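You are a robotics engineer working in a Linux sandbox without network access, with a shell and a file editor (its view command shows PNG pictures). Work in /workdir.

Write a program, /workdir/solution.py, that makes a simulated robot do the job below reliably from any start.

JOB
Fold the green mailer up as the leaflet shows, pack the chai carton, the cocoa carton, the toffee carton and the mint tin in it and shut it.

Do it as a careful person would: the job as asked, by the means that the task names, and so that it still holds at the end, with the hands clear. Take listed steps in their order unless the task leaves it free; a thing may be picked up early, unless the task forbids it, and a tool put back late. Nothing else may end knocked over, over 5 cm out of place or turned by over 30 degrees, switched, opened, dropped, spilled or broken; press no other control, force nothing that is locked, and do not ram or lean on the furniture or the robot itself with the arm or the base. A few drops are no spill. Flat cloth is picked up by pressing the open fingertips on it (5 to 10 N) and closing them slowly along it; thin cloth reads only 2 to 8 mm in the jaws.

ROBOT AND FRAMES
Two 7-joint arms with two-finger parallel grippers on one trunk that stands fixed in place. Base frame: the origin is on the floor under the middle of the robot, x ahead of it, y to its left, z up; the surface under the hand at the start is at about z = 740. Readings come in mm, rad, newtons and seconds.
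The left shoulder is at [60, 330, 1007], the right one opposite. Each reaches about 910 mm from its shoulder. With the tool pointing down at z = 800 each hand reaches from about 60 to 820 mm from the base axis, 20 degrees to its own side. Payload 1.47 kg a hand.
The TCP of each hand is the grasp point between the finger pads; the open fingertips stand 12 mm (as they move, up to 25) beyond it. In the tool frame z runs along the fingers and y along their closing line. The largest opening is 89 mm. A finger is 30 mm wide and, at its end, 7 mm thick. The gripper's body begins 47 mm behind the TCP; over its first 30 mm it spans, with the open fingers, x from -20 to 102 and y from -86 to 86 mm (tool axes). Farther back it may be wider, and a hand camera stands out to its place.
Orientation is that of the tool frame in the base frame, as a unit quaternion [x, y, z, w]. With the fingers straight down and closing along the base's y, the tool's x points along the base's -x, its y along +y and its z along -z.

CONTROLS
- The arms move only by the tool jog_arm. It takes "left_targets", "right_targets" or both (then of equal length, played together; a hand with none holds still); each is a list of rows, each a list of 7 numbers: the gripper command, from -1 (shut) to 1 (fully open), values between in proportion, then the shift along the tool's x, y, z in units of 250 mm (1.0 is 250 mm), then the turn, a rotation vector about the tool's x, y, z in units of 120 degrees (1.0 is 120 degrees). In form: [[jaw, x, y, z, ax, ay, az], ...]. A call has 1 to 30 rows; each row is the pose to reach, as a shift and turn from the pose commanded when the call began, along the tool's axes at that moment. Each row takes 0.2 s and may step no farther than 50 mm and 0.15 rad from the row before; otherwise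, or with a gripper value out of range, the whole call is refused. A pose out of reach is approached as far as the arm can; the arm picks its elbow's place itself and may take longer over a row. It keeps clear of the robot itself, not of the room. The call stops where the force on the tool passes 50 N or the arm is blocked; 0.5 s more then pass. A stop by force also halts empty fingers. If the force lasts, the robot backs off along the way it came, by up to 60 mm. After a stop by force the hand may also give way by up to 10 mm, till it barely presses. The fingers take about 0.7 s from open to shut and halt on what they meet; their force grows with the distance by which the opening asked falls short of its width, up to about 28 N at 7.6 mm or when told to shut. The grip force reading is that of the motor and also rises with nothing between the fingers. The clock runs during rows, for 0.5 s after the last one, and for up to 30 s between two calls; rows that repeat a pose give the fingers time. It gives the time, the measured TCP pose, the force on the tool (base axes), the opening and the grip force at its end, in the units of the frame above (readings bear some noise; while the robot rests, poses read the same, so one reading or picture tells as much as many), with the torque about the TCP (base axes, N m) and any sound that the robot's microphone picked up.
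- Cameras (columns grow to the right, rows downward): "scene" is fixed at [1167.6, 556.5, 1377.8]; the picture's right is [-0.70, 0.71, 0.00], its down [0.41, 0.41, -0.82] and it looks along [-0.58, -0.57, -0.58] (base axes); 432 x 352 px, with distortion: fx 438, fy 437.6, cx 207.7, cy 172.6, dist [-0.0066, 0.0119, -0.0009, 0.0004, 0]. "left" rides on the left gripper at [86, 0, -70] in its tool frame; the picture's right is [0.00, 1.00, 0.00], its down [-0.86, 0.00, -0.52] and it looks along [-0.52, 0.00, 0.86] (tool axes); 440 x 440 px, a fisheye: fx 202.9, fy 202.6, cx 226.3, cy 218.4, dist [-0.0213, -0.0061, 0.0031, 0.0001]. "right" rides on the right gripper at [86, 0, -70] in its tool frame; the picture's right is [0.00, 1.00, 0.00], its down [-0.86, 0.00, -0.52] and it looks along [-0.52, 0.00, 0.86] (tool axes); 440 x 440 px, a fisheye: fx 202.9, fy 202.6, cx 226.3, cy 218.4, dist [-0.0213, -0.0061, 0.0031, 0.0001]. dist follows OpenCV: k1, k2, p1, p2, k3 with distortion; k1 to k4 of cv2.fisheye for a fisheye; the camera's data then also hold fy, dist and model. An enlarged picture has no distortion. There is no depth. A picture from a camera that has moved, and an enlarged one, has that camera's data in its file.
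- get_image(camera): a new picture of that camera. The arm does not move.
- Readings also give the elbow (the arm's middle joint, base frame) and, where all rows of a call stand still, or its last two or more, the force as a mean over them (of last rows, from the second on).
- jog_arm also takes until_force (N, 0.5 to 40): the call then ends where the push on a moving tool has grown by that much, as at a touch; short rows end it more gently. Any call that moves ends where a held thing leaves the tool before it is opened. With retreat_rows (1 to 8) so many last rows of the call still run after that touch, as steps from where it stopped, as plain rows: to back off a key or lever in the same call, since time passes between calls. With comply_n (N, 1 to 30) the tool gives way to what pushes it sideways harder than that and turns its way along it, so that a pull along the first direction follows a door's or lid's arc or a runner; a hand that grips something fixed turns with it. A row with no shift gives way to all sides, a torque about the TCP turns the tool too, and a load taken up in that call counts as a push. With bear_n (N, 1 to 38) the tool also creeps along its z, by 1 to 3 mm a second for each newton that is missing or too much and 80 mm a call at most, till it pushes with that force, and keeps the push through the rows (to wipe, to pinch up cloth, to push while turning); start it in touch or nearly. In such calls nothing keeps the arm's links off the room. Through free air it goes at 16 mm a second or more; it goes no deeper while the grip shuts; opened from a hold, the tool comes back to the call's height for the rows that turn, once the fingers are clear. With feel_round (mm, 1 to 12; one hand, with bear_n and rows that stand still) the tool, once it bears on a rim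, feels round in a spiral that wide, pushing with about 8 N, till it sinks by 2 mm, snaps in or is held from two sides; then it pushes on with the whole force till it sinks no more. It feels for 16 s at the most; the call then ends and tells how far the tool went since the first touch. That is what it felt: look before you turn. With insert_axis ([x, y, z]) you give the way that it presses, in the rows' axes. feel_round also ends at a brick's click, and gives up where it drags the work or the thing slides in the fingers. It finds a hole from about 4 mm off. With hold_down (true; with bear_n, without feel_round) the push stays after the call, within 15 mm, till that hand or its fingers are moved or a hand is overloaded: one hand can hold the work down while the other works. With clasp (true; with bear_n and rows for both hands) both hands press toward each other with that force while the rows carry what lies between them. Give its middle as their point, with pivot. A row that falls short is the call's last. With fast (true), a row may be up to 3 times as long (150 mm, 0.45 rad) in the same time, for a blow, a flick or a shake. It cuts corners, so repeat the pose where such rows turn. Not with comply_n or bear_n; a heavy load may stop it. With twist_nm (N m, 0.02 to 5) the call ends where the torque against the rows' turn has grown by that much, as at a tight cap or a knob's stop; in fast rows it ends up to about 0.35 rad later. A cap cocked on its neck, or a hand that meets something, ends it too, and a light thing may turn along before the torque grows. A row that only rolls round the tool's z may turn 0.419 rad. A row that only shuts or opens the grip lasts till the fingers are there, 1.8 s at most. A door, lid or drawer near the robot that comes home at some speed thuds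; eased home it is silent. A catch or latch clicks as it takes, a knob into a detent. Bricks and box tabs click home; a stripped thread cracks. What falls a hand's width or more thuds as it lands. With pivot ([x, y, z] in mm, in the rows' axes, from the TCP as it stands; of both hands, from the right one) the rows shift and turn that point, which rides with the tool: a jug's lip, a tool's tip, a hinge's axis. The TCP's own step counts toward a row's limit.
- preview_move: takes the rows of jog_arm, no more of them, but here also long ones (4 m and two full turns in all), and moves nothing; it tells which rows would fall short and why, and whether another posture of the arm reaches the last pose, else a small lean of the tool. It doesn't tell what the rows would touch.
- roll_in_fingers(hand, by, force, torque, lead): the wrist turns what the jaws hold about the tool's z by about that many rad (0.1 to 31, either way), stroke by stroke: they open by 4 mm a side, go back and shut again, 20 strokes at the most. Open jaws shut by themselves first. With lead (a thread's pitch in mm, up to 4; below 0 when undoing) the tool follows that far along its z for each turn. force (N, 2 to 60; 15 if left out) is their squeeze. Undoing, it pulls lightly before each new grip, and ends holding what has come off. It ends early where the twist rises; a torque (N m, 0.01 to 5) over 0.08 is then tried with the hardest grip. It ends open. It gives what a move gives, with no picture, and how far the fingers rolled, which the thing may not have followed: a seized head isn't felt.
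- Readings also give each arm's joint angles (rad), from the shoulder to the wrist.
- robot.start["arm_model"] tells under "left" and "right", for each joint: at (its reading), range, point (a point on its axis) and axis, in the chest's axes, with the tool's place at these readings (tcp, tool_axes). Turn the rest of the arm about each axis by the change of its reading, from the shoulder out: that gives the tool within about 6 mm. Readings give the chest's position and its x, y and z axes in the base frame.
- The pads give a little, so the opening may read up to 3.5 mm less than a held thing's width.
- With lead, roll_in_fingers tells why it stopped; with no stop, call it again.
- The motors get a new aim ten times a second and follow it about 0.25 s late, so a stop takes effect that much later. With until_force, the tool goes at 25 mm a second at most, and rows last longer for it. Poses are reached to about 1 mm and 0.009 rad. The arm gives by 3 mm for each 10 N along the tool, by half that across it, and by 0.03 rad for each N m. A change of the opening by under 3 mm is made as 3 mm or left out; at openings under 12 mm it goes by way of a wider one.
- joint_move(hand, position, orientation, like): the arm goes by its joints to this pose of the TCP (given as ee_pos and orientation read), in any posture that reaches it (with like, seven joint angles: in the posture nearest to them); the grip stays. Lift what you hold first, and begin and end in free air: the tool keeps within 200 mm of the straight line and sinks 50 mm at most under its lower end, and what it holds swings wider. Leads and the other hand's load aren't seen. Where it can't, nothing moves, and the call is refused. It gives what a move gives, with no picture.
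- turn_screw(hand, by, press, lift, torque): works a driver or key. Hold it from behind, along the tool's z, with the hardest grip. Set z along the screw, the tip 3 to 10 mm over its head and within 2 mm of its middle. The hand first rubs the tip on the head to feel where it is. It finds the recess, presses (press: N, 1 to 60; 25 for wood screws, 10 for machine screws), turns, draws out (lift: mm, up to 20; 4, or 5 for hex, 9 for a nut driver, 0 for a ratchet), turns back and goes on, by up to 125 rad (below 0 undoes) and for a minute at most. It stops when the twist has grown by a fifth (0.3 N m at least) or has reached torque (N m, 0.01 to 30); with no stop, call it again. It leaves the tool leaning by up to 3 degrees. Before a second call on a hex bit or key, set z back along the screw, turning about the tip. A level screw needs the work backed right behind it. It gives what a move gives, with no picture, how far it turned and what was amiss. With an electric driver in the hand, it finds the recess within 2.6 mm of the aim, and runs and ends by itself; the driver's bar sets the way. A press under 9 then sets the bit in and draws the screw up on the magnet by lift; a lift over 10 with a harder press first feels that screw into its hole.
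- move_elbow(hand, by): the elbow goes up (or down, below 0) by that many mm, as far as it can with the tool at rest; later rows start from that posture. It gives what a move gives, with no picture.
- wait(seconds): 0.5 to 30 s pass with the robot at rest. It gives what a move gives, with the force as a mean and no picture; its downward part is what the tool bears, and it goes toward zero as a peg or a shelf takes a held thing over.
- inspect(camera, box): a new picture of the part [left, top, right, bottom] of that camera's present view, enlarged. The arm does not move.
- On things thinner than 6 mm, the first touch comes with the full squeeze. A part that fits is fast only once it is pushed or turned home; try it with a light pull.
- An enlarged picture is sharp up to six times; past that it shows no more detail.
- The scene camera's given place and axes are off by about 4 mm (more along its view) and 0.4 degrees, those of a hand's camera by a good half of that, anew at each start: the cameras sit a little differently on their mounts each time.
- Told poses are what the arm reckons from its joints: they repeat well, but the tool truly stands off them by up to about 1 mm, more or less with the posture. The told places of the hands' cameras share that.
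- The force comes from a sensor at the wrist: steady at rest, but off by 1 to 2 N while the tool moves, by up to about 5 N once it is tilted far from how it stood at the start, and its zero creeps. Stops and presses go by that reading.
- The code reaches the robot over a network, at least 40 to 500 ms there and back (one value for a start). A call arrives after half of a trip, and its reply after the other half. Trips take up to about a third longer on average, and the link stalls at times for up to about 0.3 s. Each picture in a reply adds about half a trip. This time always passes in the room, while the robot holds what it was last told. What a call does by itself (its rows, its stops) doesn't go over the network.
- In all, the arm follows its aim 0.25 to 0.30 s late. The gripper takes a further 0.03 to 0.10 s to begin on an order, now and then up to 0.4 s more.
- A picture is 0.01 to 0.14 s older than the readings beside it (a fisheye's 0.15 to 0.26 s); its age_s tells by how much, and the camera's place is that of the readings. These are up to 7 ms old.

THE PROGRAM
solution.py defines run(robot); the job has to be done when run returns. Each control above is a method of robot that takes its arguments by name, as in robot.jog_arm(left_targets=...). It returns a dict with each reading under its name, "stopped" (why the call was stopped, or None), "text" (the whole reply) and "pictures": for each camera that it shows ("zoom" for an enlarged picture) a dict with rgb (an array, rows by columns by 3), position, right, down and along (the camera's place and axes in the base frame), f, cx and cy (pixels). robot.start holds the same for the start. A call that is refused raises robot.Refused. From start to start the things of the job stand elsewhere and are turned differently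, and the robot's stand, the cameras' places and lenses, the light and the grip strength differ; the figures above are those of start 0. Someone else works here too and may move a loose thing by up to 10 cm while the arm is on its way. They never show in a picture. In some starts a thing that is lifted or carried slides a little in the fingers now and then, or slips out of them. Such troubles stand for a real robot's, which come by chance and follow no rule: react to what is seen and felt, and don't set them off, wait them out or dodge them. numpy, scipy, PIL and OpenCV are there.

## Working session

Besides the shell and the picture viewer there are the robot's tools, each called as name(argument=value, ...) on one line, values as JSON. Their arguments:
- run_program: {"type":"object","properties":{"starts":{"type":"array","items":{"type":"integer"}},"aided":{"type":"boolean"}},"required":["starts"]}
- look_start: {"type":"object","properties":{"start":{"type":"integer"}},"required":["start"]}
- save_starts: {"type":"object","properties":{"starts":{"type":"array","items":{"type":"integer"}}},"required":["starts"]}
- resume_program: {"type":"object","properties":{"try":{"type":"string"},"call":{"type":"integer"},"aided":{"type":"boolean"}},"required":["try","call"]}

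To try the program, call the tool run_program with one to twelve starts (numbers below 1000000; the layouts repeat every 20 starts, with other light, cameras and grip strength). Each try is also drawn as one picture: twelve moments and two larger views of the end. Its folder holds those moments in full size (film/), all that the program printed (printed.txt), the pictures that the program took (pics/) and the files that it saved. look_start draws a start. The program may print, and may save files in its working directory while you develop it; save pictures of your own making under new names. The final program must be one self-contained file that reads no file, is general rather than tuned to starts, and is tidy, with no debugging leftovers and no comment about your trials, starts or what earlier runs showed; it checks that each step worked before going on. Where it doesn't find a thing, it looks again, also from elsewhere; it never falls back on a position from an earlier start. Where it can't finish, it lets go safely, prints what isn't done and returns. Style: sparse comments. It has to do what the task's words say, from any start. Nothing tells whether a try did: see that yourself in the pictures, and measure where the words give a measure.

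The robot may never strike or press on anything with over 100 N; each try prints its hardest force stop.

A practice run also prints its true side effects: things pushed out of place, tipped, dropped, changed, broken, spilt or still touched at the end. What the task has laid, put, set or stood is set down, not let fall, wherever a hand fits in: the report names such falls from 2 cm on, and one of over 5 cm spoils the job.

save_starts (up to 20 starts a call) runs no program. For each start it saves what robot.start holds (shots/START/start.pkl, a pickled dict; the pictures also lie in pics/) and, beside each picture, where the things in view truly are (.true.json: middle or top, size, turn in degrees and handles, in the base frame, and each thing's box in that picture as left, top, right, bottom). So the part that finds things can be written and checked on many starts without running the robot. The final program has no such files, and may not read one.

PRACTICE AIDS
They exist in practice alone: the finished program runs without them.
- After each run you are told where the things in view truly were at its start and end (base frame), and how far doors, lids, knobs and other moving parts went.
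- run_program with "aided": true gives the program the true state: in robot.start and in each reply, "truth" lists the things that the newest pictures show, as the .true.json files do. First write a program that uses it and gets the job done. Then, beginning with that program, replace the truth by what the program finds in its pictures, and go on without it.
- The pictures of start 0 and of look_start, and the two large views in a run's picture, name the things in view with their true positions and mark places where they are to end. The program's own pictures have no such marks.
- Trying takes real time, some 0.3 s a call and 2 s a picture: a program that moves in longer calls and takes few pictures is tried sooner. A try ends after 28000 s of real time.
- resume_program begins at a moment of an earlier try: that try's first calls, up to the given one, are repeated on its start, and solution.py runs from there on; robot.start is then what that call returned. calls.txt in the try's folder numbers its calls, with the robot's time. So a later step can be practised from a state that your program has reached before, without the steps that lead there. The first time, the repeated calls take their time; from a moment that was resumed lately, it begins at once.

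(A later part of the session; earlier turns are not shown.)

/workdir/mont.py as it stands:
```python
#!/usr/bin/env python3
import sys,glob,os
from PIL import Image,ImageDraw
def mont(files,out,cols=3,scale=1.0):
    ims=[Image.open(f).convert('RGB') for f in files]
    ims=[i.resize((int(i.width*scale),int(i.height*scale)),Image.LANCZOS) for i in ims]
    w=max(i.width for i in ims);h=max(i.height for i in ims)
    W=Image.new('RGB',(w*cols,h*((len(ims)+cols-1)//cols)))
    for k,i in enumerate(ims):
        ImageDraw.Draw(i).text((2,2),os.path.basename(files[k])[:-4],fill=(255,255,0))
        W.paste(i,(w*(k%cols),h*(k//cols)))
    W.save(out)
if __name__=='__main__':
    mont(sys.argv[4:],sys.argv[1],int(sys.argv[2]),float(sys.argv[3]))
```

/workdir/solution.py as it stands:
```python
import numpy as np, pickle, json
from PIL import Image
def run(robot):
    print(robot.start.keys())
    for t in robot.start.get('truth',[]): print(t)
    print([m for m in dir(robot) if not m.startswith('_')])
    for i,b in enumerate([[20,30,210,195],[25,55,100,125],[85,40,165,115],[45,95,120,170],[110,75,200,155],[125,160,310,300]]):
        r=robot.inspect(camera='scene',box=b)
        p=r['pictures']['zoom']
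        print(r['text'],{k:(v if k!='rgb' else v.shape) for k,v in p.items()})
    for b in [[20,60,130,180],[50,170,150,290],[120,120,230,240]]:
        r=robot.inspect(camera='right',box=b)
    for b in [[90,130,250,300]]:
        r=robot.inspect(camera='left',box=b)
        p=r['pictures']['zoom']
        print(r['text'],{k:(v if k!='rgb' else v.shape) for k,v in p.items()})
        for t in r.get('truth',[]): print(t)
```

run_program(starts=[0], aided=true)

```text
start 0: the program ran to its end; ended at 63 s after 43 calls; force stops 0; side effects: none; picture: runs/003_start0/film.png
truly, at the start (base frame, mm): green mailer middle [598.0, 99.0, 741.0], turned -169.0 degrees; chai carton middle [819.0, 47.0, 751.0], turned -152.0 degrees; green mailer inside top [599.0, 95.0, 743.0], turned -169.0 degrees; cocoa carton middle [753.0, -141.0, 750.0], turned -87.0 degrees; toffee carton middle [818.0, -46.0, 750.0], turned 98.0 degrees; mint tin middle [873.0, -157.0, 749.0], turned -69.0 degrees; leaflet middle [571.0, -339.0, 873.0], turned -180.0 degrees; green mailer right lid wing middle [532.0, -76.0, 741.0], turned to 0.0 degrees (shut 90.0, open 0.0); green mailer tuck flap middle [642.0, -131.0, 741.0], turned to -0.0 degrees (shut 90.0, open 0.0); green mailer lid middle [628.0, -57.0, 741.0], turned to -0.0 degrees (shut 90.0, open 0.0); green mailer right back ear middle [507.0, 1.0, 741.0], turned to 0.0 degrees (shut 90.0, open 0.0); green mailer right front ear middle [478.0, 157.0, 741.0], turned to -0.0 degrees (shut 90.0, open 0.0); green mailer right wall top middle [451.0, 71.0, 741.0], turned to -0.0 degrees (shut 90.0, open 0.0); green mailer right inner wall middle [420.0, 65.0, 741.0], turned to -0.0 degrees (shut 90.0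, open 0.0); green mailer right outer wall middle [483.0, 77.0, 741.0], turned to -0.0 degrees (shut 90.0, open 0.0); green mailer back wall middle [613.0, 20.0, 741.0], turned to -0.0 degrees (shut 90.0, open 0.0)
truly, at the end (base frame, mm): green mailer middle [598.0, 99.0, 741.0], turned -169.0 degrees; chai carton middle [819.0, 47.0, 751.0], turned -152.0 degrees; green mailer inside top [599.0, 95.0, 743.0], turned -169.0 degrees; cocoa carton middle [753.0, -141.0, 750.0], turned -87.0 degrees; toffee carton middle [818.0, -46.0, 750.0], turned 98.0 degrees; mint tin middle [873.0, -157.0, 749.0], turned -69.0 degrees; green mailer right inner wall middle [420.0, 65.0, 741.0], turned to -0.0 degrees (shut 90.0, open 0.0); green mailer right wall top middle [451.0, 71.0, 741.0], turned to -0.0 degrees (shut 90.0, open 0.0); green mailer right outer wall middle [483.0, 77.0, 741.0], turned to -0.0 degrees (shut 90.0, open 0.0); green mailer right front ear middle [478.0, 157.0, 741.0], turned to -0.0 degrees (shut 90.0, open 0.0); green mailer right lid wing middle [532.0, -76.0, 741.0], turned to 0.0 degrees (shut 90.0, open 0.0); green mailer right back ear middle [507.0, 1.0, 741.0], turned to 0.0 degrees (shut 90.0, open 0.0); green mailer front wall middle [583.0, 178.0, 741.0], turned to 0.0 degrees (shut 90.0, open 0.0); leaflet middle [571.0, -339.0, 873.0], turned -180.0 degrees; green mailer tuck flap middle [642.0, -131.0, 741.0], turned to -0.0 degrees (shut 90.0, open 0.0); green mailer back wall middle [613.0, 20.0, 741.0], turned to -0.0 degrees (shut 90.0, open 0.0)
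truly, parts that move: green mailer right lid wing turns from 90 (shut) to 0 (open) degrees: 0 at the start, 0 to 0 on the way, 0 at the end; green mailer tuck flap turns from 90 (shut) to 0 (open) degrees: -0 at the start, -0 to -0 on the way, -0 at the end; green mailer lid turns from 90 (shut) to 0 (open) degrees: -0 at the start, -0 to -0 on the way, -0 at the end; green mailer right back ear turns from 90 (shut) to 0 (open) degrees: 0 at the start, 0 to 0 on the way, 0 at the end; green mailer right front ear turns from 90 (shut) to 0 (open) degrees: -0 at the start, -0 to -0 on the way, -0 at the end; green mailer right wall top turns from 90 (shut) to 0 (open) degrees: -0 at the start, -0 to -0 on the way, -0 at the end; green mailer right inner wall turns from 90 (shut) to 0 (open) degrees: -0 at the start, -0 to -0 on the way, -0 at the end; green mailer right outer wall turns from 90 (shut) to 0 (open) degrees: -0 at the start, -0 to -0 on the way, -0 at the end
.5, -0.7, 0.3] r0.2 F[0.0, -0.2, 0.1] o0.0  ["right joints allow a turn about the tool's z of: [4.014, -1.92]"]
time: 50.6
left_ee_pos: [399.9, 99.4, 850.1]
left_orientation: [-0.613, 0.617, -0.348, -0.35]
left_ft_force: [0.2, -0.4, 0.0]
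left_moment: [0.03, 0.02, 0.0]
left_opening: 0.0
left_gripper_force: 20.5
left_joint angles: [1.881, -0.482, -1.672, 2.611, 1.127, 0.602, -2.423]
left_elbow: [152.9, 448.1, 1263.9]
right_ee_pos: [399.5, -150.7, 800.3]
right_orientation: [0.708, 0.706, 0.0, 0.0]
right_ft_force: [0.0, -0.2, 0.1]
right_moment: [0.02, 0.0, -0.01]
right_opening: 0.0
right_gripper_force: 23.2
right_joint angles: [0.372, 0.035, 0.113, 2.555, -0.007, 0.552, -1.077]
right_elbow: [116.0, -302.0, 1298.0]
right joints allow a turn about the tool's z of: [4.014, -1.92]
chest position: [0.0, -0.0, 1007.0]
chest axes: [[1.0, 0.0, 0.0], [0.0, 1.0, 0.0], [0.0, 0.0, 1.0]]
   TRUTH ([598.0, 99.0, 741.0], -169.0, 0) {'right inner wall': -0.0, 'right wall top': -0.0, 'right outer wall': -0.0, 'right front ear': -0.0, 'right lid wing': 0.0, 'right back ear': 0.0, 'front wall': 0.0, 'tuck flap': -0.0, 'back wall': -0.0}
t52.6 | L  [399.9, 99.4, 850.1] e[-0.1, -0.6, 0.1] r0.4 F[0.3, -0.6, -0.2] o0.0 | R* [399.5, -150.7, 800.2] e[-0.5, -0.7, 0.2] r0.0 F[0.1, 0.0, 0.2] o0.0  ["right joints allow a turn about the tool's z of: [4.014, -1.92]"]
t55.1 | L  [399.9, 99.4, 850.1] e[-0.1, -0.6, 0.1] r0.4 F[0.2, -0.6, 0.1] o0.0 | R* [399.5, -150.7, 800.2] e[-0.5, -0.7, 0.2] r0.0 F[0.2, -0.2, 0.3] o10.1  ["right joints allow a turn about the tool's z of: [4.014, -1.92]"]
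t57.3 | L  [399.9, 99.4, 850.1] e[-0.1, -0.6, 0.1] r0.4 F[0.3, -0.6, 0.2] o0.0 | R* [399.5, -150.7, 800.2] e[-0.5, -0.7, 0.2] r0.0 F[0.0, -0.3, 0.1] o29.9  ["right joints allow a turn about the tool's z of: [4.014, -1.92]"]
t60.1 | L  [399.9, 99.4, 850.1] e[-0.1, -0.6, 0.1] r0.4 F[0.3, -0.5, -0.1] o0.0 | R* [399.5, -150.7, 800.2] e[-0.5, -0.7, 0.2] r0.0 F[0.1, -0.2, 0.2] o60.1  ["right joints allow a turn about the tool's z of: [4.014, -1.92]"]
t62.5 | L  [399.9, 99.4, 850.1] e[-0.1, -0.6, 0.1] r0.4 F[0.5, -0.6, 0.0] o0.0 | R* [399.5, -150.7, 800.3] e[-0.5, -0.7, 0.3] r0.0 F[0.1, -0.3, 0.2] o88.9  ["right joints allow a turn about the tool's z of: [4.014, -1.92]"]
   TRUTH ([598.0, 99.0, 741.0], -169.0, 0) {'right inner wall': -0.0, 'right wall top': -0.0, 'right outer wall': -0.0, 'right front ear': -0.0, 'right lid wing': 0.0, 'right back ear': 0.0, 'front wall': 0.0, 'tuck flap': -0.0, 'back wall': -0.0}
```

```bash
cd /workdir; grep -E '^t[0-9]' runs/003_start0/printed.txt | sed -E 's/\| L  [^|]*//; s/"?[a-z]* joints allow[^"]*"//' | cut -c1-260 | head -24; ls runs/003_start0/pics | tr '\n' ' '; python3 mont.py pics/m.png 4 1 runs/003_start0/pics/*_zoom.png
```

```text
t2.3 | L* [419.4, 100.1, 950.4] e[-0.6, 0.1, 0.4] r0.3 F[0.1, -0.3, 0.2] o0.0 | R* [399.4, -150.4, 900.6] e[-0.6, -0.4, 0.6] r0.1 F[0.0, -0.4, 0.0] o88.9  [, "right joints allow a turn about the tool's z of: [6.283, -0.349]"]
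t7.0 | L* [400.0, 99.7, 850.3] e[0.0, -0.3, 0.3] r0.5 F[0.2, -0.1, 0.3] o0.0 | R  [399.3, -150.5, 900.7] e[-0.7, -0.5, 0.7] r0.2 F[0.1, -0.1, 0.4] o88.9  []
t9.2 | R* [399.9, -150.5, 785.2] e[-0.1, -0.5, 0.2] r0.1 F[0.1, -0.4, 0.1] o88.9  []
t13.7 | R* [399.6, -150.0, 752.1] e[-0.4, 0.0, 12.1] r0.1 F[0.1, -0.3, 0.4] o88.9 stopped in row 19 (right hand): the force on the tool changed by as much as was asked; the commanded pose now lies on the row's line, as far along as the tool got [, "stopped in 
t14.8 | R  [399.6, -150.0, 752.1] e[0.0, 0.0, 0.0] r0.0 F[0.1, -0.5, 0.3] o88.9  
t16.1 | R* [399.7, -150.9, 785.5] e[-0.3, -0.9, 0.5] r0.2 F[0.1, 0.0, 0.1] o88.9  []
t18.2 | R* [400.1, -151.0, 785.4] e[0.1, -1.0, 0.4] r0.1 F[0.0, -0.1, 0.3] o60.1  []
t21.8 | R* [400.1, -150.5, 761.1] e[0.1, -0.5, 21.1] r0.1 F[0.1, -0.7, 0.9] o60.1 stopped in row 14 (right hand): the force on the tool changed by as much as was asked; the commanded pose now lies on the row's line, as far along as the tool got [, "stopped in 
t22.9 | R  [400.1, -150.4, 761.1] e[0.0, 0.1, 0.0] r0.0 F[0.1, -0.7, 0.9] o60.1  
t24.2 | R* [399.6, -149.7, 784.6] e[-0.4, 0.3, -0.4] r0.5 F[0.4, -0.4, 0.0] o60.1  []
t26.3 | R* [399.6, -149.2, 784.7] e[-0.4, 0.8, -0.3] r0.3 F[0.4, -0.4, -0.1] o29.9  []
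t29.5 | R* [400.7, -149.7, 764.7] e[0.7, 0.3, 24.7] r0.3 F[0.3, -0.1, 0.2] o29.9 stopped in row 13 (right hand): the force on the tool changed by as much as was asked; the commanded pose now lies on the row's line, as far along as the tool got [, "stopped in r
t30.7 | R  [400.6, -149.7, 764.7] e[-0.1, 0.0, 0.0] r0.0 F[0.0, -0.2, 0.2] o29.9  
t31.9 | R* [399.7, -150.2, 785.2] e[-0.3, -0.2, 0.2] r0.1 F[0.1, -0.2, 0.2] o29.9  []
t33.9 | R* [399.5, -150.2, 785.1] e[-0.5, -0.2, 0.1] r0.1 F[0.1, -0.3, 0.0] o10.1  []
t37.1 | R* [399.5, -149.9, 765.1] e[-0.5, 0.1, 25.1] r0.2 F[0.1, -0.1, 0.1] o10.1 stopped in row 12 (right hand): the force on the tool changed by as much as was asked; the commanded pose now lies on the row's line, as far along as the tool got [, "stopped in 
t38.2 | R  [399.4, -149.9, 765.1] e[-0.1, 0.0, 0.0] r0.1 F[-0.1, -0.1, 0.2] o10.1  
t39.5 | R* [400.0, -150.0, 785.2] e[0.0, 0.0, 0.2] r0.0 F[0.2, 0.0, 0.1] o10.1  []
t41.4 | R* [399.8, -149.6, 785.1] e[-0.2, 0.4, 0.1] r0.1 F[0.1, -0.2, 0.1] o0.0  []
t44.7 | R* [400.1, -149.7, 764.1] e[0.1, 0.3, 24.1] r0.1 F[-0.2, -0.1, 0.4] o0.0 stopped in row 13 (right hand): the force on the tool changed by as much as was asked; the commanded pose now lies on the row's line, as far along as the tool got [, "stopped in r
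t45.8 | R  [399.9, -149.8, 764.1] e[-0.2, -0.1, 0.0] r0.0 F[0.0, 0.1, 0.5] o0.0  
t47.1 | R* [399.1, -150.5, 785.2] e[-0.9, -0.5, 0.2] r0.0 F[0.4, 0.0, 0.2] o0.0  []
t50.6 | R* [399.5, -150.7, 800.3] e[-0.5, -0.7, 0.3] r0.2 F[0.0, -0.2, 0.1] o0.0  []
t52.6 | R* [399.5, -150.7, 800.2] e[-0.5, -0.7, 0.2] r0.0 F[0.1, 0.0, 0.2] o0.0  []
000_left.json 000_left.png 000_right.json 000_right.png 000_scene.json 000_scene.png 008_zoom.json 008_zoom.png 014_zoom.json 014_zoom.png 020_zoom.json 020_zoom.png 026_zoom.json 026_zoom.png 032_zoom.json 032_zoom.png 034_left.json 034_left.png 037_left.json 037_left.png 039_zoom.json 039_zoom.png 040_zoom.json 040_zoom.png 042_zoom.json 042_zoom.png 045_zoom.json 045_zoom.png 046_zoom.json 046_zoom.png 048_zoom.json 048_zoom.png 051_zoom.json 051_zoom.png 052_scene.json 052_scene.png 
```

View /workdir/pics/m.png

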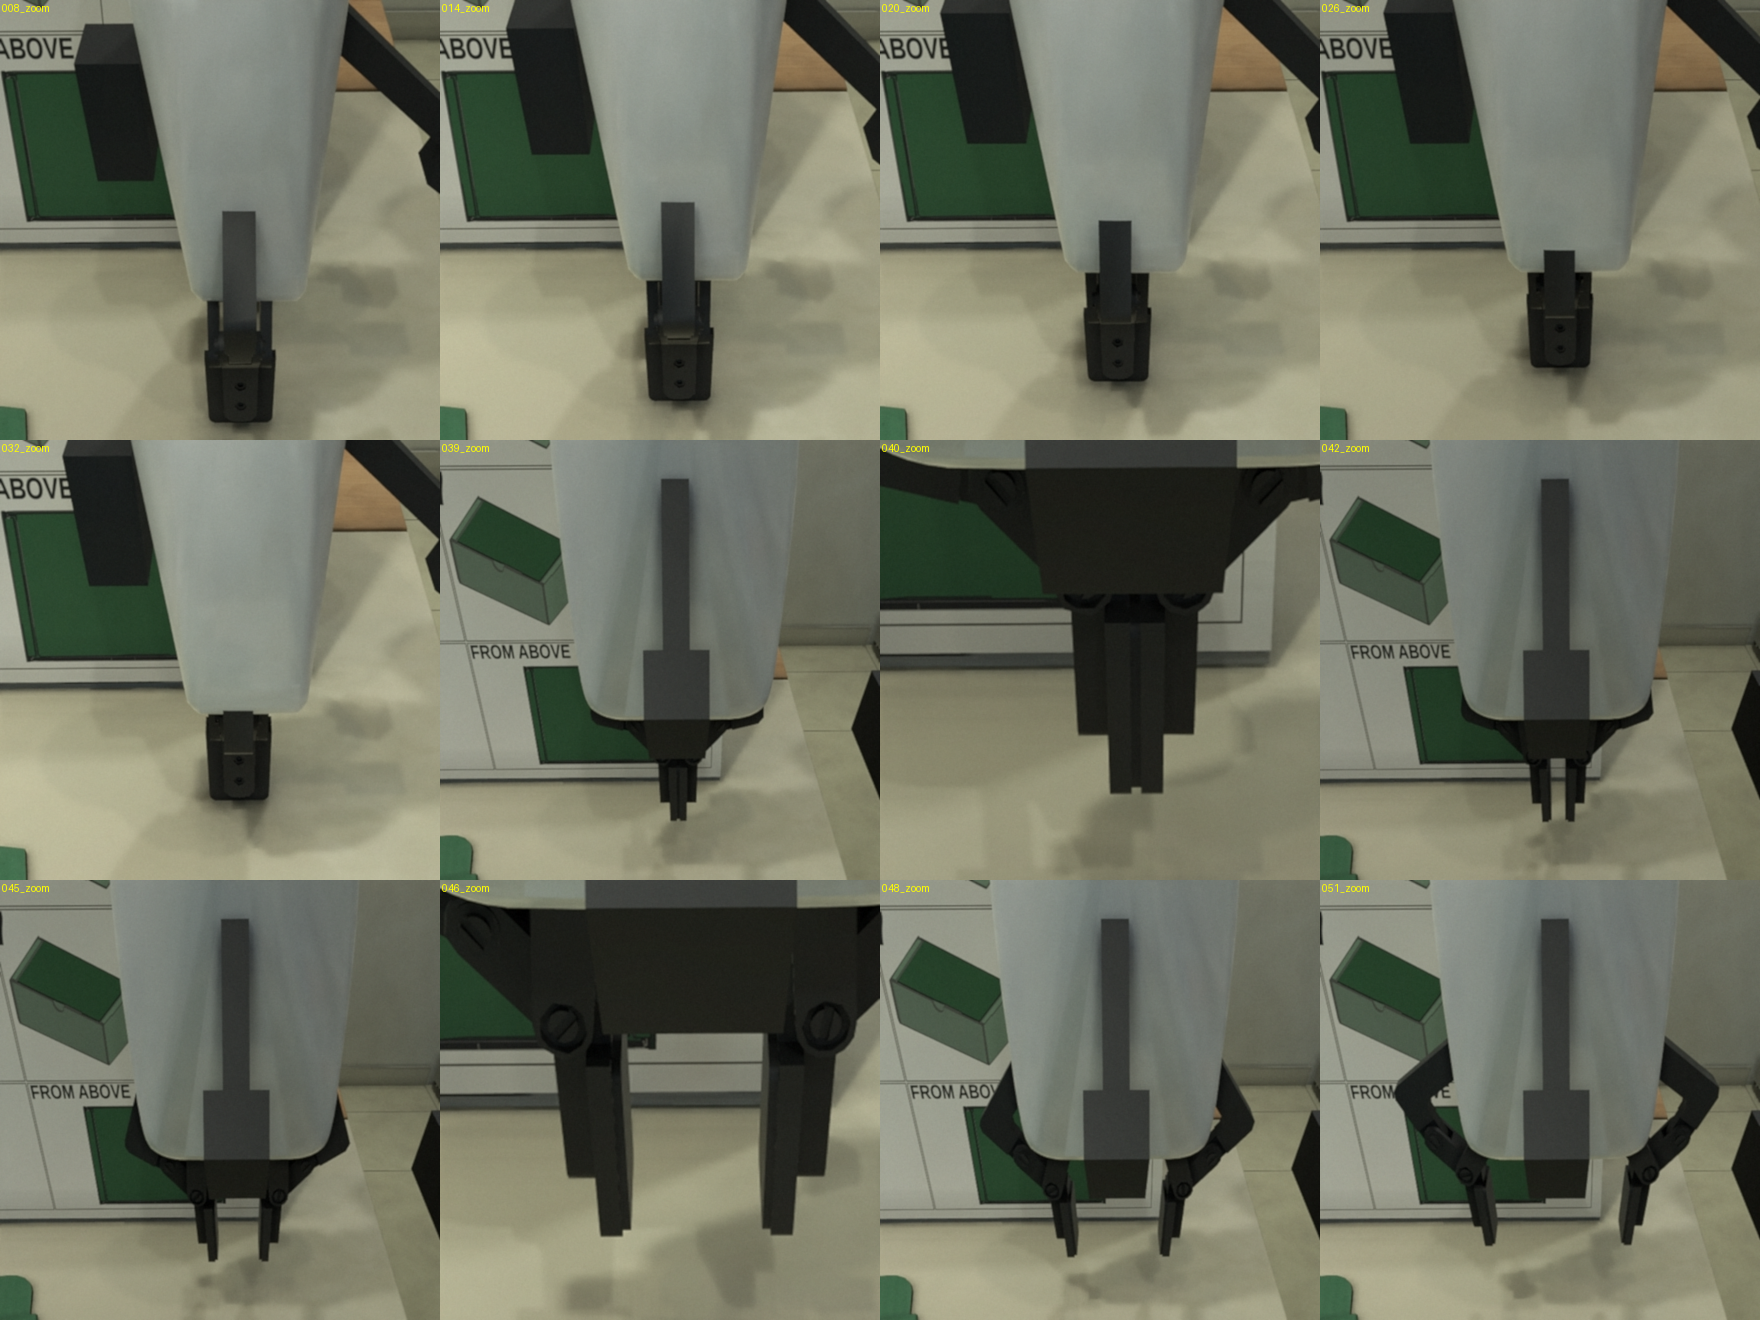

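```bash
cd /workdir && python3 - <<'E'
s=open('dev/lib0.py').read()
s=s.replace("A=np.array\n","""A=np.array
_LOG=open('log.txt','w')
def print(*a):
    _LOG.write(' '.join(map(str,a))+'\\n'); _LOG.flush()
def ext(o): return np.sqrt(55**2-(35.465-(89-o)/2)**2)-29.95
def tip(P,R,o=0,y=0,x=0,z=0):
    return (A(P,float)-R@A([x,y,ext(o)+z]),R,o)
""")
s=s.replace("ex=[l for l in L['text'].split('\\n') if l and not l.startswith(('left_','right_','time','chest'))]","ex=[l for l in L['text'].split('\\n') if l and not l.startswith(('left_','right_','time','chest','stopped')) and 'joints allow' not in l]")
s=s.replace("print(o,L['stopped'] or '',ex or '')","print(o,(L['stopped'] or '').replace('the force on the tool changed by as much as was asked; the commanded pose now lies on the row\\'s line, as far along as the tool got','TOUCH'),ex or '')")
s=s.replace("""            o+=' | %s%s %s e%s r%.1f F%s o%.1f'%(h[0].upper(),'*' if h in W else ' ',p.round(1).tolist(),(p-s.cmd[h][0]).round(1).tolist(),np.degrees(Rot.from_matrix(R.T@s.cmd[h][1]).magnitude()),L[h+'_ft_force'],L[h+'_opening'])""",
"""            f=lambda v:','.join('%.1f'%x for x in s.M.T@v)
            o+=' | %s%s tip %s e %s r%.1f F %s o%.1f'%(h[0].upper(),'*' if h in W else ' ',f(p+R[:,2]*ext(L[h+'_opening'])-s.O),f(p-s.cmd[h][0]),np.degrees(Rot.from_matrix(R.T@s.cmd[h][1]).magnitude()),f(A(L[h+'_ft_force'])),L[h+'_opening'])""")
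s=s.replace("s.r=robot;","s.M=np.eye(3); s.O=np.zeros(3); s.r=robot;")
s+='''    def setm(s,c,yaw): s.O=A([c[0],c[1],740.]); s.M=rz(yaw)
    def W(s,P): return s.O+s.M@A(P,float)
    def T(s,P,R,o=0,**k): return tip(s.W(P),s.M@R,o,**k)
    def press(s,h,n,rows=6,**k):
        s.last=s.r.jog_arm(**{h+'_targets':[[s.jaw[h]/44.5-1,0,0,0,0,0,0]]*rows},bear_n=n,**k); s.show([h]); s.sync(h)
    def wait(s,t=0.5): s.last=s.r.wait(seconds=t); s.show()
'''
open('dev/lib0.py','w').write(s)
E
cat > dev/e2.py <<'E'
def run(robot):
    b=Bot(robot); T=b.T
    b.setm([598,99],-169)
    # top view
    Rv=frame([-.516,0,-.857],[-1,0,0])
    b.go(left=[([560,60,1000],Rv,89)])
    b.truth('left')
    for P in ([0,60,0],):
        b.zoom(b.W(P),440,'left')
    for P in ([130,0,0],[-130,0,0],[70,170,0],[-70,170,0],[0,-40,0]):
        b.zoom(b.W(P),220,'left')
    RR=rot([1,0,0],-30)@frame([0,0,-1],[0,1,0])
    RL=frame([0,0,-1],[1,0,0])
    b.go(left=[T([40,-125,150],RL),T([40,-125,20],RL)],right=[(None,None),(None,None)])
    b.go(right=[([520,-100,1000],None,50),T([0,80,200],rz(10)@frame([0,0,-1],[1,0,0]),50),T([0,80,200],rz(-80)@frame([0,0,-1],[1,0,0]),50)][:1])
    p,R,_=T([0,60,120],RR,50)
    try:
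        b.last=robot.joint_move(hand='right',position=list(p),orientation=list(Rot.from_matrix(R).as_quat()))
    except robot.Refused as e: print('REF',e); return
    b.cmd['right']=(p,R); b.show(); print(b.last['text'])
    b.go(right=[T([0,35,10],RR,50)])
    b.go(right=[T([0,35,-2],RR,50)],step=2,until_force=3)
    b.press('right',10,hold_down=True)
    b.go(left=[T([40,-118,8],RL)])
    b.go(left=[T([40,-118,-3],RL)],step=1,until_force=2)
    z0=b.pose('left')[0][2]-ext(0)-740+0.4
    b.go(left=[T([40,-118,z0],RL,y=0)])
    b.go(left=[T([40,-108,z0],RL)],step=.5,until_force=3)
    y0=(b.M.T@(b.pose('left')[0]-b.O))[1]
    print('y0',y0,z0)
    b.zoom(b.W([0,-80,20]),260)
    for a in (0,4,8,15,22,30,40,50):
        r=57.5;aa=np.radians(a)
        b.go(left=[T([40,y0+58-r*np.cos(aa),z0+r*np.sin(aa)],RL)],step=3)
        if a>=8: b.truth('left'); b.zoom(b.W([0,-80,20]),260)
    b.go(left=[T([40,-130,50],RL)])
    b.truth('left'); b.zoom(b.W([0,-80,20]),260)
    b.wait(5)
    b.truth('left')
E
./mk.sh dev/e2.py
```

```text
(no output)
```

run_program(starts=[0], aided=true)

```text
start 0: the program ran to its end; ended at 50 s after 44 calls; force stops 0; side effects: mailer is still touched; picture: runs/004_start0/film.png
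truly, at the start (base frame, mm): green mailer middle [598.0, 99.0, 741.0], turned -169.0 degrees; chai carton middle [819.0, 47.0, 751.0], turned -152.0 degrees; green mailer inside top [599.0, 95.0, 743.0], turned -169.0 degrees; cocoa carton middle [753.0, -141.0, 750.0], turned -87.0 degrees; toffee carton middle [818.0, -46.0, 750.0], turned 98.0 degrees; mint tin middle [873.0, -157.0, 749.0], turned -69.0 degrees; leaflet middle [571.0, -339.0, 873.0], turned -180.0 degrees; green mailer right lid wing middle [532.0, -76.0, 741.0], turned to 0.0 degrees (shut 90.0, open 0.0); green mailer tuck flap middle [642.0, -131.0, 741.0], turned to -0.0 degrees (shut 90.0, open 0.0); green mailer lid middle [628.0, -57.0, 741.0], turned to -0.0 degrees (shut 90.0, open 0.0); green mailer right back ear middle [507.0, 1.0, 741.0], turned to 0.0 degrees (shut 90.0, open 0.0); green mailer right front ear middle [478.0, 157.0, 741.0], turned to -0.0 degrees (shut 90.0, open 0.0); green mailer right wall top middle [451.0, 71.0, 741.0], turned to -0.0 degrees (shut 90.0, open 0.0); green mailer right inner wall middle [420.0, 65.0, 741.0], turned to -0.0 degrees (shut 90.0, open 0.0); green mailer right outer wall middle [483.0, 77.0, 741.0], turned to -0.0 degrees (shut 90.0, open 0.0); green mailer back wall middle [613.0, 20.0, 741.0], turned to -0.0 degrees (shut 90.0, open 0.0)
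truly, at the end (base frame, mm): green mailer middle [600.0, 102.0, 741.0], turned -169.0 degrees; chai carton middle [819.0, 47.0, 751.0], turned -152.0 degrees; green mailer inside top [600.0, 98.0, 743.0], turned -169.0 degrees; cocoa carton middle [753.0, -141.0, 750.0], turned -87.0 degrees; toffee carton middle [818.0, -46.0, 750.0], turned 98.0 degrees; mint tin middle [873.0, -157.0, 749.0], turned -69.0 degrees; green mailer back wall middle [615.0, 23.0, 741.0], turned to 0.0 degrees (shut 90.0, open 0.0); green mailer front wall middle [585.0, 181.0, 742.0], turned to -0.0 degrees (shut 90.0, open 0.0); green mailer right front ear middle [479.0, 160.0, 742.0], turned to -0.0 degrees (shut 90.0, open 0.0); green mailer left back ear middle [720.0, 44.0, 742.0], turned to 0.0 degrees (shut 90.0, open 0.0); green mailer lid middle [629.0, -55.0, 742.0], turned to -0.0 degrees (shut 90.0, open 0.0); green mailer right back ear middle [509.0, 4.0, 742.0], turned to 0.0 degrees (shut 90.0, open 0.0); green mailer left outer wall middle [715.0, 124.0, 742.0], turned to 0.0 degrees (shut 90.0, open 0.0); green mailer right outer wall middle [484.0, 80.0, 742.0], turned to 0.0 degrees (shut 90.0, open 0.0); green mailer left lid wing middle [726.0, -37.0, 742.0], turned to -0.0 degrees (shut 90.0, open 0.0); green mailer right lid wing middle [533.0, -73.0, 741.0], turned to 0.0 degrees (shut 90.0, open 0.0)
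truly, parts that move: green mailer right lid wing turns from 90 (shut) to 0 (open) degrees: 0 at the start, 0 to 0 on the way, 0 at the end; green mailer tuck flap turns from 90 (shut) to 0 (open) degrees: -0 at the start, -0 to -0 on the way, -0 at the end; green mailer lid turns from 90 (shut) to 0 (open) degrees: -0 at the start, -0 to -0 on the way, -0 at the end; green mailer right back ear turns from 90 (shut) to 0 (open) degrees: 0 at the start, 0 to 0 on the way, 0 at the end; green mailer right front ear turns from 90 (shut) to 0 (open) degrees: -0 at the start, -0 to -0 on the way, -0 at the end; green mailer right wall top turns from 90 (shut) to 0 (open) degrees: -0 at the start, -0 to -0 on the way, -0 at the end; green mailer right inner wall turns from 90 (shut) to 0 (open) degrees: -0 at the start, -0 to -0 on the way, -0 at the end; green mailer right outer wall turns from 90 (shut) to 0 (open) degrees: -0 at the start, -0 to -0 on the way, 0 at the end
```

```bash
cd /workdir; d=$(ls -d runs/* | tail -1); ls $d; cat $d/log.txt
```

```text
calls.txt
film
film.png
log.txt
pics
printed.txt
solution.py
t2.2 | L* tip 57.2,22.4,253.5 e 6.6,-7.5,4.1 r1.6 F -0.4,0.4,0.4 o88.9 | R  tip 148.1,311.2,241.5 e -0.1,0.0,0.0 r0.0 F -0.2,0.2,0.3 o88.9  ['left hand out of reach, approached as far as the arm can: row 5 (row 5: the arm is stretched; short by 11.0 mm and 0.035 rad)']
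   TRUTH ([598.0, 99.0, 741.0], -169.0, 0) {'right outer wall': -0.0, 'back wall': -0.0, 'right back ear': 0.0, 'right wall top': -0.0, 'front wall': 0.0, 'right front ear': -0.0, 'right inner wall': -0.0, 'right lid wing': 0.0, 'lid': -0.0}
t6.8 | L* tip 39.4,-131.7,23.8 e -0.0,-6.8,3.8 r1.4 F -0.5,0.7,0.2 o0.0 | R* tip 148.2,311.3,241.5 e 0.0,0.2,0.0 r0.0 F 0.1,0.3,0.4 o88.9  
t8.3 | L  tip 39.7,-131.6,23.5 e 0.3,-6.7,3.5 r1.4 F 0.3,0.0,0.2 o0.0 | R* tip 114.6,180.6,237.1 e 0.0,0.1,-0.2 r0.4 F -0.2,0.2,0.2 o50.0  
t13.8 | L  tip 39.6,-131.7,23.5 e 0.2,-6.8,3.5 r1.4 F 0.0,0.0,0.2 o0.0 | R  tip -0.3,59.9,119.8 e -0.4,-0.1,-0.2 r0.2 F -0.9,0.2,-0.4 o50.0  
time: 13.8
left_ee_pos: [533.4, 220.7, 787.8]
left_orientation: [-0.094, 0.995, 0.0, 0.012]
left_ft_force: [0.0, 0.0, 0.2]
left_moment: [0.0, 0.0, 0.02]
left_opening: 0.0
left_gripper_force: 22.2
left_joint angles: [0.77, 0.379, -0.539, 2.194, 0.319, 0.618, -2.95]
left_elbow: [187.0, 244.9, 1263.1]
right_ee_pos: [612.0, 29.1, 879.4]
right_orientation: [0.745, -0.614, -0.201, -0.163]
right_ft_force: [0.9, 0.0, -0.4]
right_moment: [0.07, 0.09, 0.08]
right_opening: 50.0
right_gripper_force: 0.1
right_joint angles: [0.614, 0.663, -0.253, 1.457, 0.785, 1.059, 1.395]
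right_elbow: [248.1, -214.2, 1206.9]
chest position: [0.0, -0.0, 1007.0]
chest axes: [[1.0, 0.0, 0.0], [0.0, 1.0, 0.0], [0.0, 0.0, 1.0]]
t15.1 | L  tip 39.6,-131.7,23.4 e 0.2,-6.8,3.4 r1.4 F -0.3,-0.0,0.1 o0.0 | R* tip -0.4,34.7,10.4 e -0.4,-0.3,0.4 r0.1 F -0.3,1.0,2.6 o50.4  
t16.4 | L  tip 39.6,-131.7,23.5 e 0.2,-6.8,3.5 r1.4 F -0.1,0.0,0.1 o0.0 | R* tip -0.1,34.8,10.5 e -0.1,-0.2,12.5 r0.1 F -0.9,0.2,0.7 o50.0 stopped in row 3 (right hand): TOUCH 
t18.3 | L  tip 39.8,-131.7,23.6 e 0.4,-6.7,3.6 r1.5 F -0.2,-0.1,0.2 o0.0 | R* tip -2.8,33.0,10.1 e -2.6,-1.8,-0.5 r0.2 F 0.9,3.4,9.3 o50.8  
t19.2 | L* tip 39.6,-124.5,11.6 e 0.3,-6.6,3.6 r1.5 F -0.1,0.3,0.2 o0.0 | R  tip -2.8,32.9,10.1 e -0.0,-0.1,0.0 r0.2 F 0.1,3.1,9.3 o50.8  
t22.2 | L* tip 39.6,-124.5,0.3 e 0.2,-6.6,3.3 r1.4 F -0.1,0.1,0.0 o0.0 | R  tip -2.8,32.9,10.1 e -0.0,-0.1,0.0 r0.2 F 0.1,2.9,9.2 o50.8  
t23.2 | L* tip 40.1,-124.7,4.5 e 0.6,-6.7,3.8 r1.4 F -0.1,-0.2,0.3 o0.0 | R  tip -2.8,32.9,10.1 e -0.0,-0.1,0.0 r0.2 F 0.2,3.2,9.2 o50.8  
t28.1 | L* tip 39.5,-114.6,4.5 e 0.1,-6.7,3.8 r1.4 F -0.0,-0.2,0.2 o0.0 | R  tip -2.9,32.7,10.1 e -0.1,-0.3,0.0 r0.2 F 0.3,3.0,9.3 o50.8  
y0 -114.6502020607045 0.6971772623765219
t29.7 | L* tip 39.6,-120.6,4.8 e 0.2,-6.5,4.1 r1.5 F 0.1,0.3,0.2 o0.0 | R  tip -3.0,32.8,10.1 e -0.2,-0.3,0.0 r0.2 F 0.4,3.2,9.6 o50.8  
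t30.9 | L* tip 39.2,-120.9,8.2 e -0.2,-7.0,3.5 r1.5 F -0.1,0.3,0.1 o0.0 | R  tip -3.0,32.8,10.1 e -0.2,-0.3,0.0 r0.2 F 0.6,3.1,9.4 o50.8  
t32.0 | L* tip 39.4,-120.5,12.1 e 0.0,-7.1,3.4 r1.5 F -0.2,-0.3,-0.1 o0.0 | R  tip -3.0,32.7,10.1 e -0.2,-0.4,0.0 r0.2 F 0.3,3.1,9.2 o50.8  
   TRUTH ([600.0, 102.0, 741.0], -169.0, 0) {'back wall': 0.0, 'front wall': -0.0, 'right front ear': -0.0, 'left back ear': 0.0, 'lid': -0.0, 'right back ear': 0.0, 'left outer wall': 0.0, 'right outer wall': 0.0, 'left lid wing': -0.0, 'right lid wing': -0.0}
t33.9 | L* tip 40.3,-119.1,19.3 e 0.9,-7.0,3.7 r1.4 F -0.2,-0.1,0.0 o0.0 | R  tip -3.0,32.7,10.1 e -0.2,-0.4,0.0 r0.2 F 0.2,3.0,9.1 o50.8  
   TRUTH ([600.0, 102.0, 741.0], -169.0, 0) {'back wall': 0.0, 'front wall': -0.0, 'right front ear': -0.0, 'left back ear': 0.0, 'lid': -0.0, 'right back ear': 0.0, 'left outer wall': 0.0, 'right outer wall': 0.0, 'left lid wing': -0.0, 'right lid wing': -0.0}
t35.8 | L* tip 40.0,-116.6,25.9 e 0.6,-6.7,3.7 r1.5 F -0.0,-0.2,0.1 o0.0 | R  tip -3.0,32.6,10.1 e -0.2,-0.5,0.0 r0.2 F 0.4,3.1,9.6 o50.8  
   TRUTH ([600.0, 102.0, 741.0], -169.0, 0) {'back wall': 0.0, 'front wall': -0.0, 'right front ear': -0.0, 'left back ear': 0.0, 'lid': -0.0, 'right back ear': 0.0, 'left outer wall': 0.0, 'right outer wall': 0.0, 'left lid wing': -0.0, 'right lid wing': -0.0}
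t37.7 | L* tip 40.2,-113.5,32.7 e 0.8,-7.1,3.2 r1.4 F -0.3,-0.3,0.2 o0.0 | R  tip -3.0,32.6,10.1 e -0.2,-0.5,0.0 r0.2 F 0.0,2.8,9.4 o50.8  
   TRUTH ([600.0, 102.0, 741.0], -169.0, 0) {'back wall': 0.0, 'front wall': -0.0, 'right front ear': -0.0, 'left back ear': 0.0, 'lid': -0.0, 'right back ear': 0.0, 'left outer wall': 0.0, 'right outer wall': 0.0, 'left lid wing': -0.0, 'right lid wing': -0.0}
t39.8 | L* tip 40.0,-107.2,41.8 e 0.7,-6.6,4.1 r1.5 F 0.1,-0.0,0.2 o0.0 | R  tip -2.5,32.5,10.1 e 0.3,-0.6,0.0 r0.2 F 0.1,2.9,9.4 o50.8  
   TRUTH ([600.0, 102.0, 741.0], -169.0, 0) {'back wall': 0.0, 'front wall': -0.0, 'right front ear': -0.0, 'left back ear': 0.0, 'lid': -0.0, 'right back ear': 0.0, 'left outer wall': 0.0, 'right outer wall': 0.0, 'left lid wing': -0.0, 'right lid wing': -0.0}
t42.0 | L* tip 40.8,-100.0,48.9 e 1.5,-6.5,4.2 r1.5 F -0.1,0.0,0.2 o0.0 | R  tip -2.5,32.5,10.1 e 0.3,-0.6,0.0 r0.2 F -0.1,2.8,9.1 o50.8  
   TRUTH ([600.0, 102.0, 741.0], -169.0, 0) {'back wall': 0.0, 'front wall': -0.0, 'right front ear': -0.0, 'left back ear': 0.0, 'lid': -0.0, 'right back ear': 0.0, 'left outer wall': 0.0, 'right outer wall': 0.0, 'left lid wing': -0.0, 'right lid wing': -0.0}
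t43.6 | L* tip 40.3,-136.9,53.3 e 0.9,-7.0,3.3 r1.5 F -0.1,-0.1,0.2 o0.0 | R  tip -2.5,32.5,10.1 e 0.3,-0.6,0.0 r0.2 F -0.5,2.2,8.9 o50.8  
   TRUTH ([600.0, 102.0, 741.0], -169.0, 0) {'back wall': 0.0, 'front wall': -0.0, 'right front ear': -0.0, 'left back ear': 0.0, 'lid': -0.0, 'right back ear': 0.0, 'left outer wall': 0.0, 'right outer wall': 0.0, 'left lid wing': -0.0, 'right lid wing': -0.0}
t49.9 | L  tip 40.8,-136.6,53.3 e 1.4,-6.7,3.3 r1.4 F -0.2,0.1,0.0 o0.0 | R  tip -2.6,32.3,10.1 e 0.3,-0.8,0.0 r0.2 F 0.1,3.0,9.5 o50.8  
   TRUTH ([600.0, 102.0, 741.0], -169.0, 0) {'back wall': 0.0, 'front wall': -0.0, 'right front ear': -0.0, 'left back ear': 0.0, 'lid': -0.0, 'right back ear': 0.0, 'left outer wall': 0.0, 'right outer wall': 0.0, 'left lid wing': -0.0, 'right lid wing': 0.0}
```

View /workdir/pics/m.png

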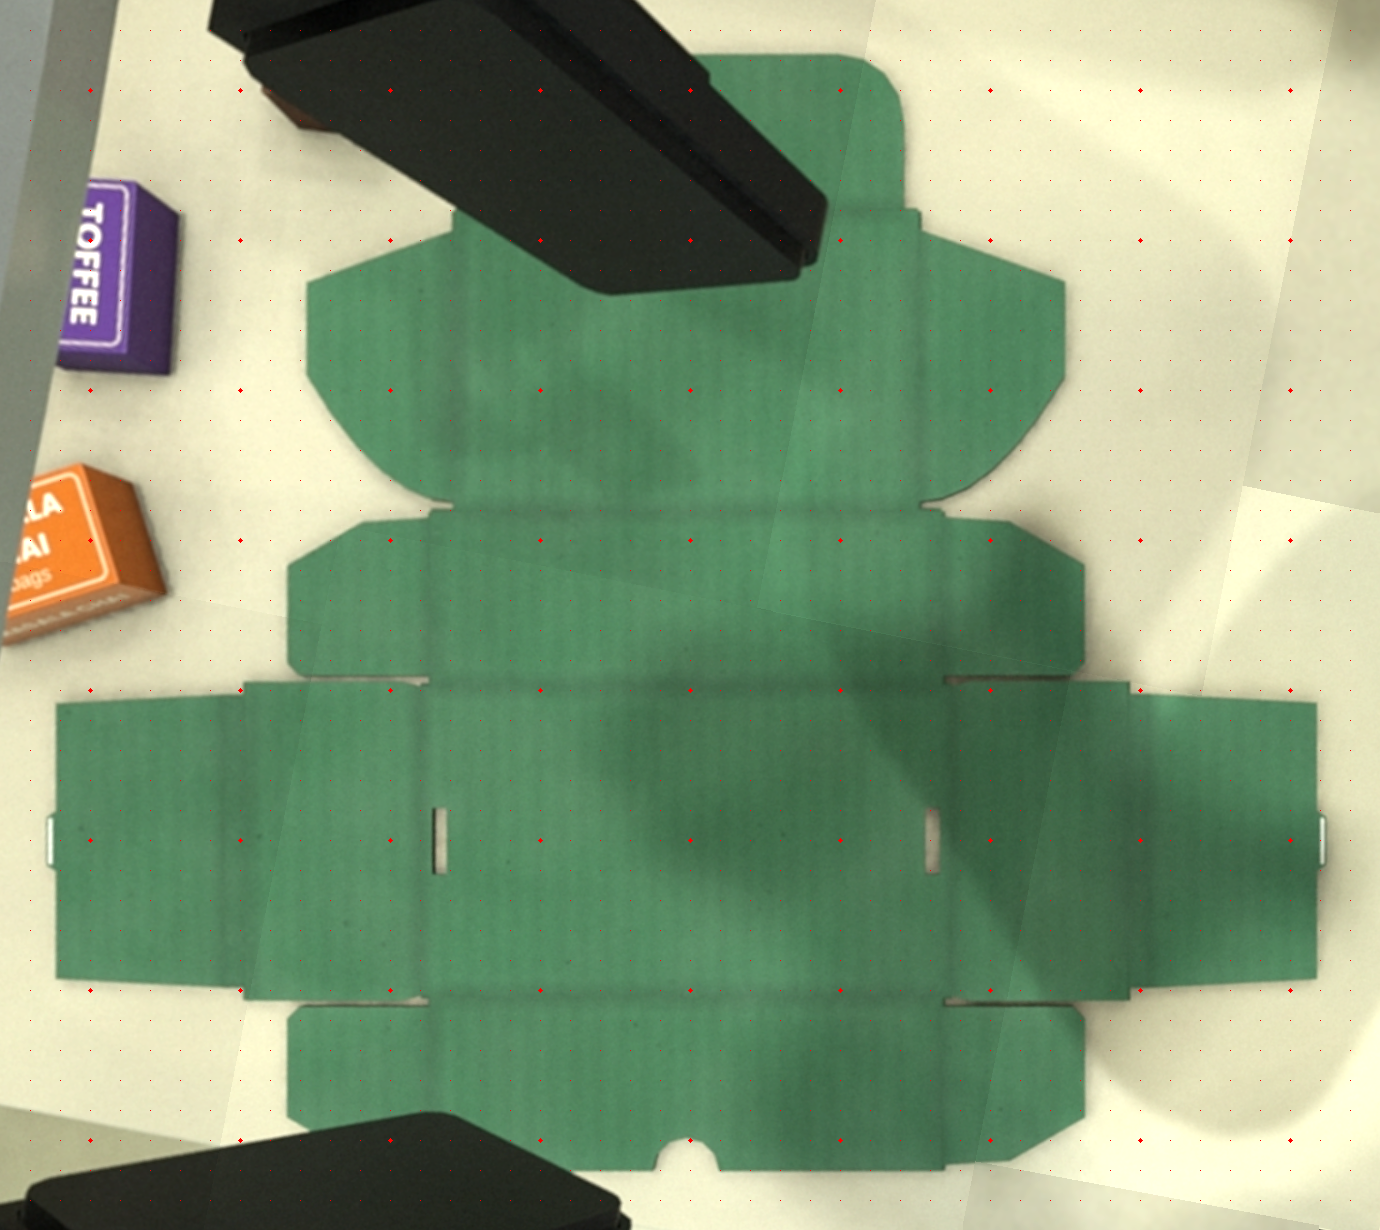

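```bash
cd /workdir
python3 - <<'E'
s=open('dev/lib0.py').read()
s=s.replace("""            if s.last['stopped']:
                for h in W: s.sync(h)
""","""            if 'out of reach' in s.last['text']:
                for h in W:
                    if np.linalg.norm(s.pose(h)[0]-s.cmd[h][0])>1.5: s.sync(h)
            if s.last['stopped']:
                for h in W:
                    path=[start[h]]+[r[:2] for r in rows[h][a:a+30]]; m=s.pose(h)[0]; best=None
                    for (p0,R0),(p1,R1) in zip(path,path[1:]):
                        u=np.clip((m-p0)@(p1-p0)/((p1-p0)@(p1-p0)+1e-9),0,1); q=p0+u*(p1-p0); d=np.linalg.norm(q-m)
                        if best is None or d<best[0]: best=(d,q,R0@Rot.from_rotvec(Rot.from_matrix(R0.T@R1).as_rotvec()*u).as_matrix())
                    if "row's line" in s.last['stopped']: s.cmd[h]=best[1:]
                    else: s.sync(h)
""").replace("            args={}\n","            args={}; start=dict(s.cmd)\n")
s=s.replace("for h in ('left','right'):\n            p,R=s.pose(h)\n","for h in ('left','right'):\n            p,R=s.pose(h)\n            if W and h not in W:\n                o+=' | %s F %s'%(h[0].upper(),','.join('%.1f'%x for x in s.M.T@L[h+'_ft_force'])); continue\n")
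s=s.replace("{n:t['now'] for n,t in T.items() if 'now' in t}","' '.join('%s=%d'%(''.join(w[0] for w in n.split()) if ' ' in n else n,t['now']) for n,t in sorted(T.items()) if 'now' in t)")
open('dev/lib0.py','w').write(s)
E
cat > dev/e2.py <<'E'
def run(robot):
    b=Bot(robot); T=b.T
    b.setm([598,99],-169)
    print(robot.preview_move(left_targets=[[0,.1,0,0,0,0,0]]))
    RR=rot([1,0,0],-25)@frame([0,0,-1],[0,1,0])
    RL=frame([0,0,-1],[1,0,0])
    b.go(left=[T([40,-125,150],RL),T([40,-125,20],RL)],right=[([520,-100,1000],None,50)])
    p,R,_=T([0,60,120],RR,50)
    b.last=robot.joint_move(hand='right',position=list(p),orientation=list(Rot.from_matrix(R).as_quat()))
    b.cmd['right']=(p,R); b.show()
    b.go(right=[T([0,45,10],RR,50,x=15)])
    b.go(right=[T([0,45,-1],RR,50,x=15)],step=2,hold=2)
    b.go(left=[T([40,-119,5],RL)])
    b.go(left=[T([40,-119,-3],RL)],step=1,until_force=2)
    z0=b.pose('left')[0][2]-ext(0)-740+0.4
    b.go(left=[T([40,-119,z0],RL,y=0)])
    b.go(left=[T([40,-108,z0],RL)],step=.5,until_force=3)
    y0=(b.M.T@(b.cmd['left'][0]-b.O))[1]
    print('y0',y0,z0)
    for a in (0,4,8,15,22,30,40,50):
        r=57;aa=np.radians(a)
        b.go(left=[T([40,y0+58-r*np.cos(aa),z0+r*np.sin(aa)],RL)],step=3)
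        if a>=8: b.truth('left')
    b.zoom(b.W([0,-80,20]),260)
    b.go(left=[T([40,-130,50],RL)])
    b.truth('left'); b.zoom(b.W([0,-80,20]),260)
    b.wait(5)
    b.truth('left')
E
./mk.sh dev/e2.py
```

```text
(no output)
```

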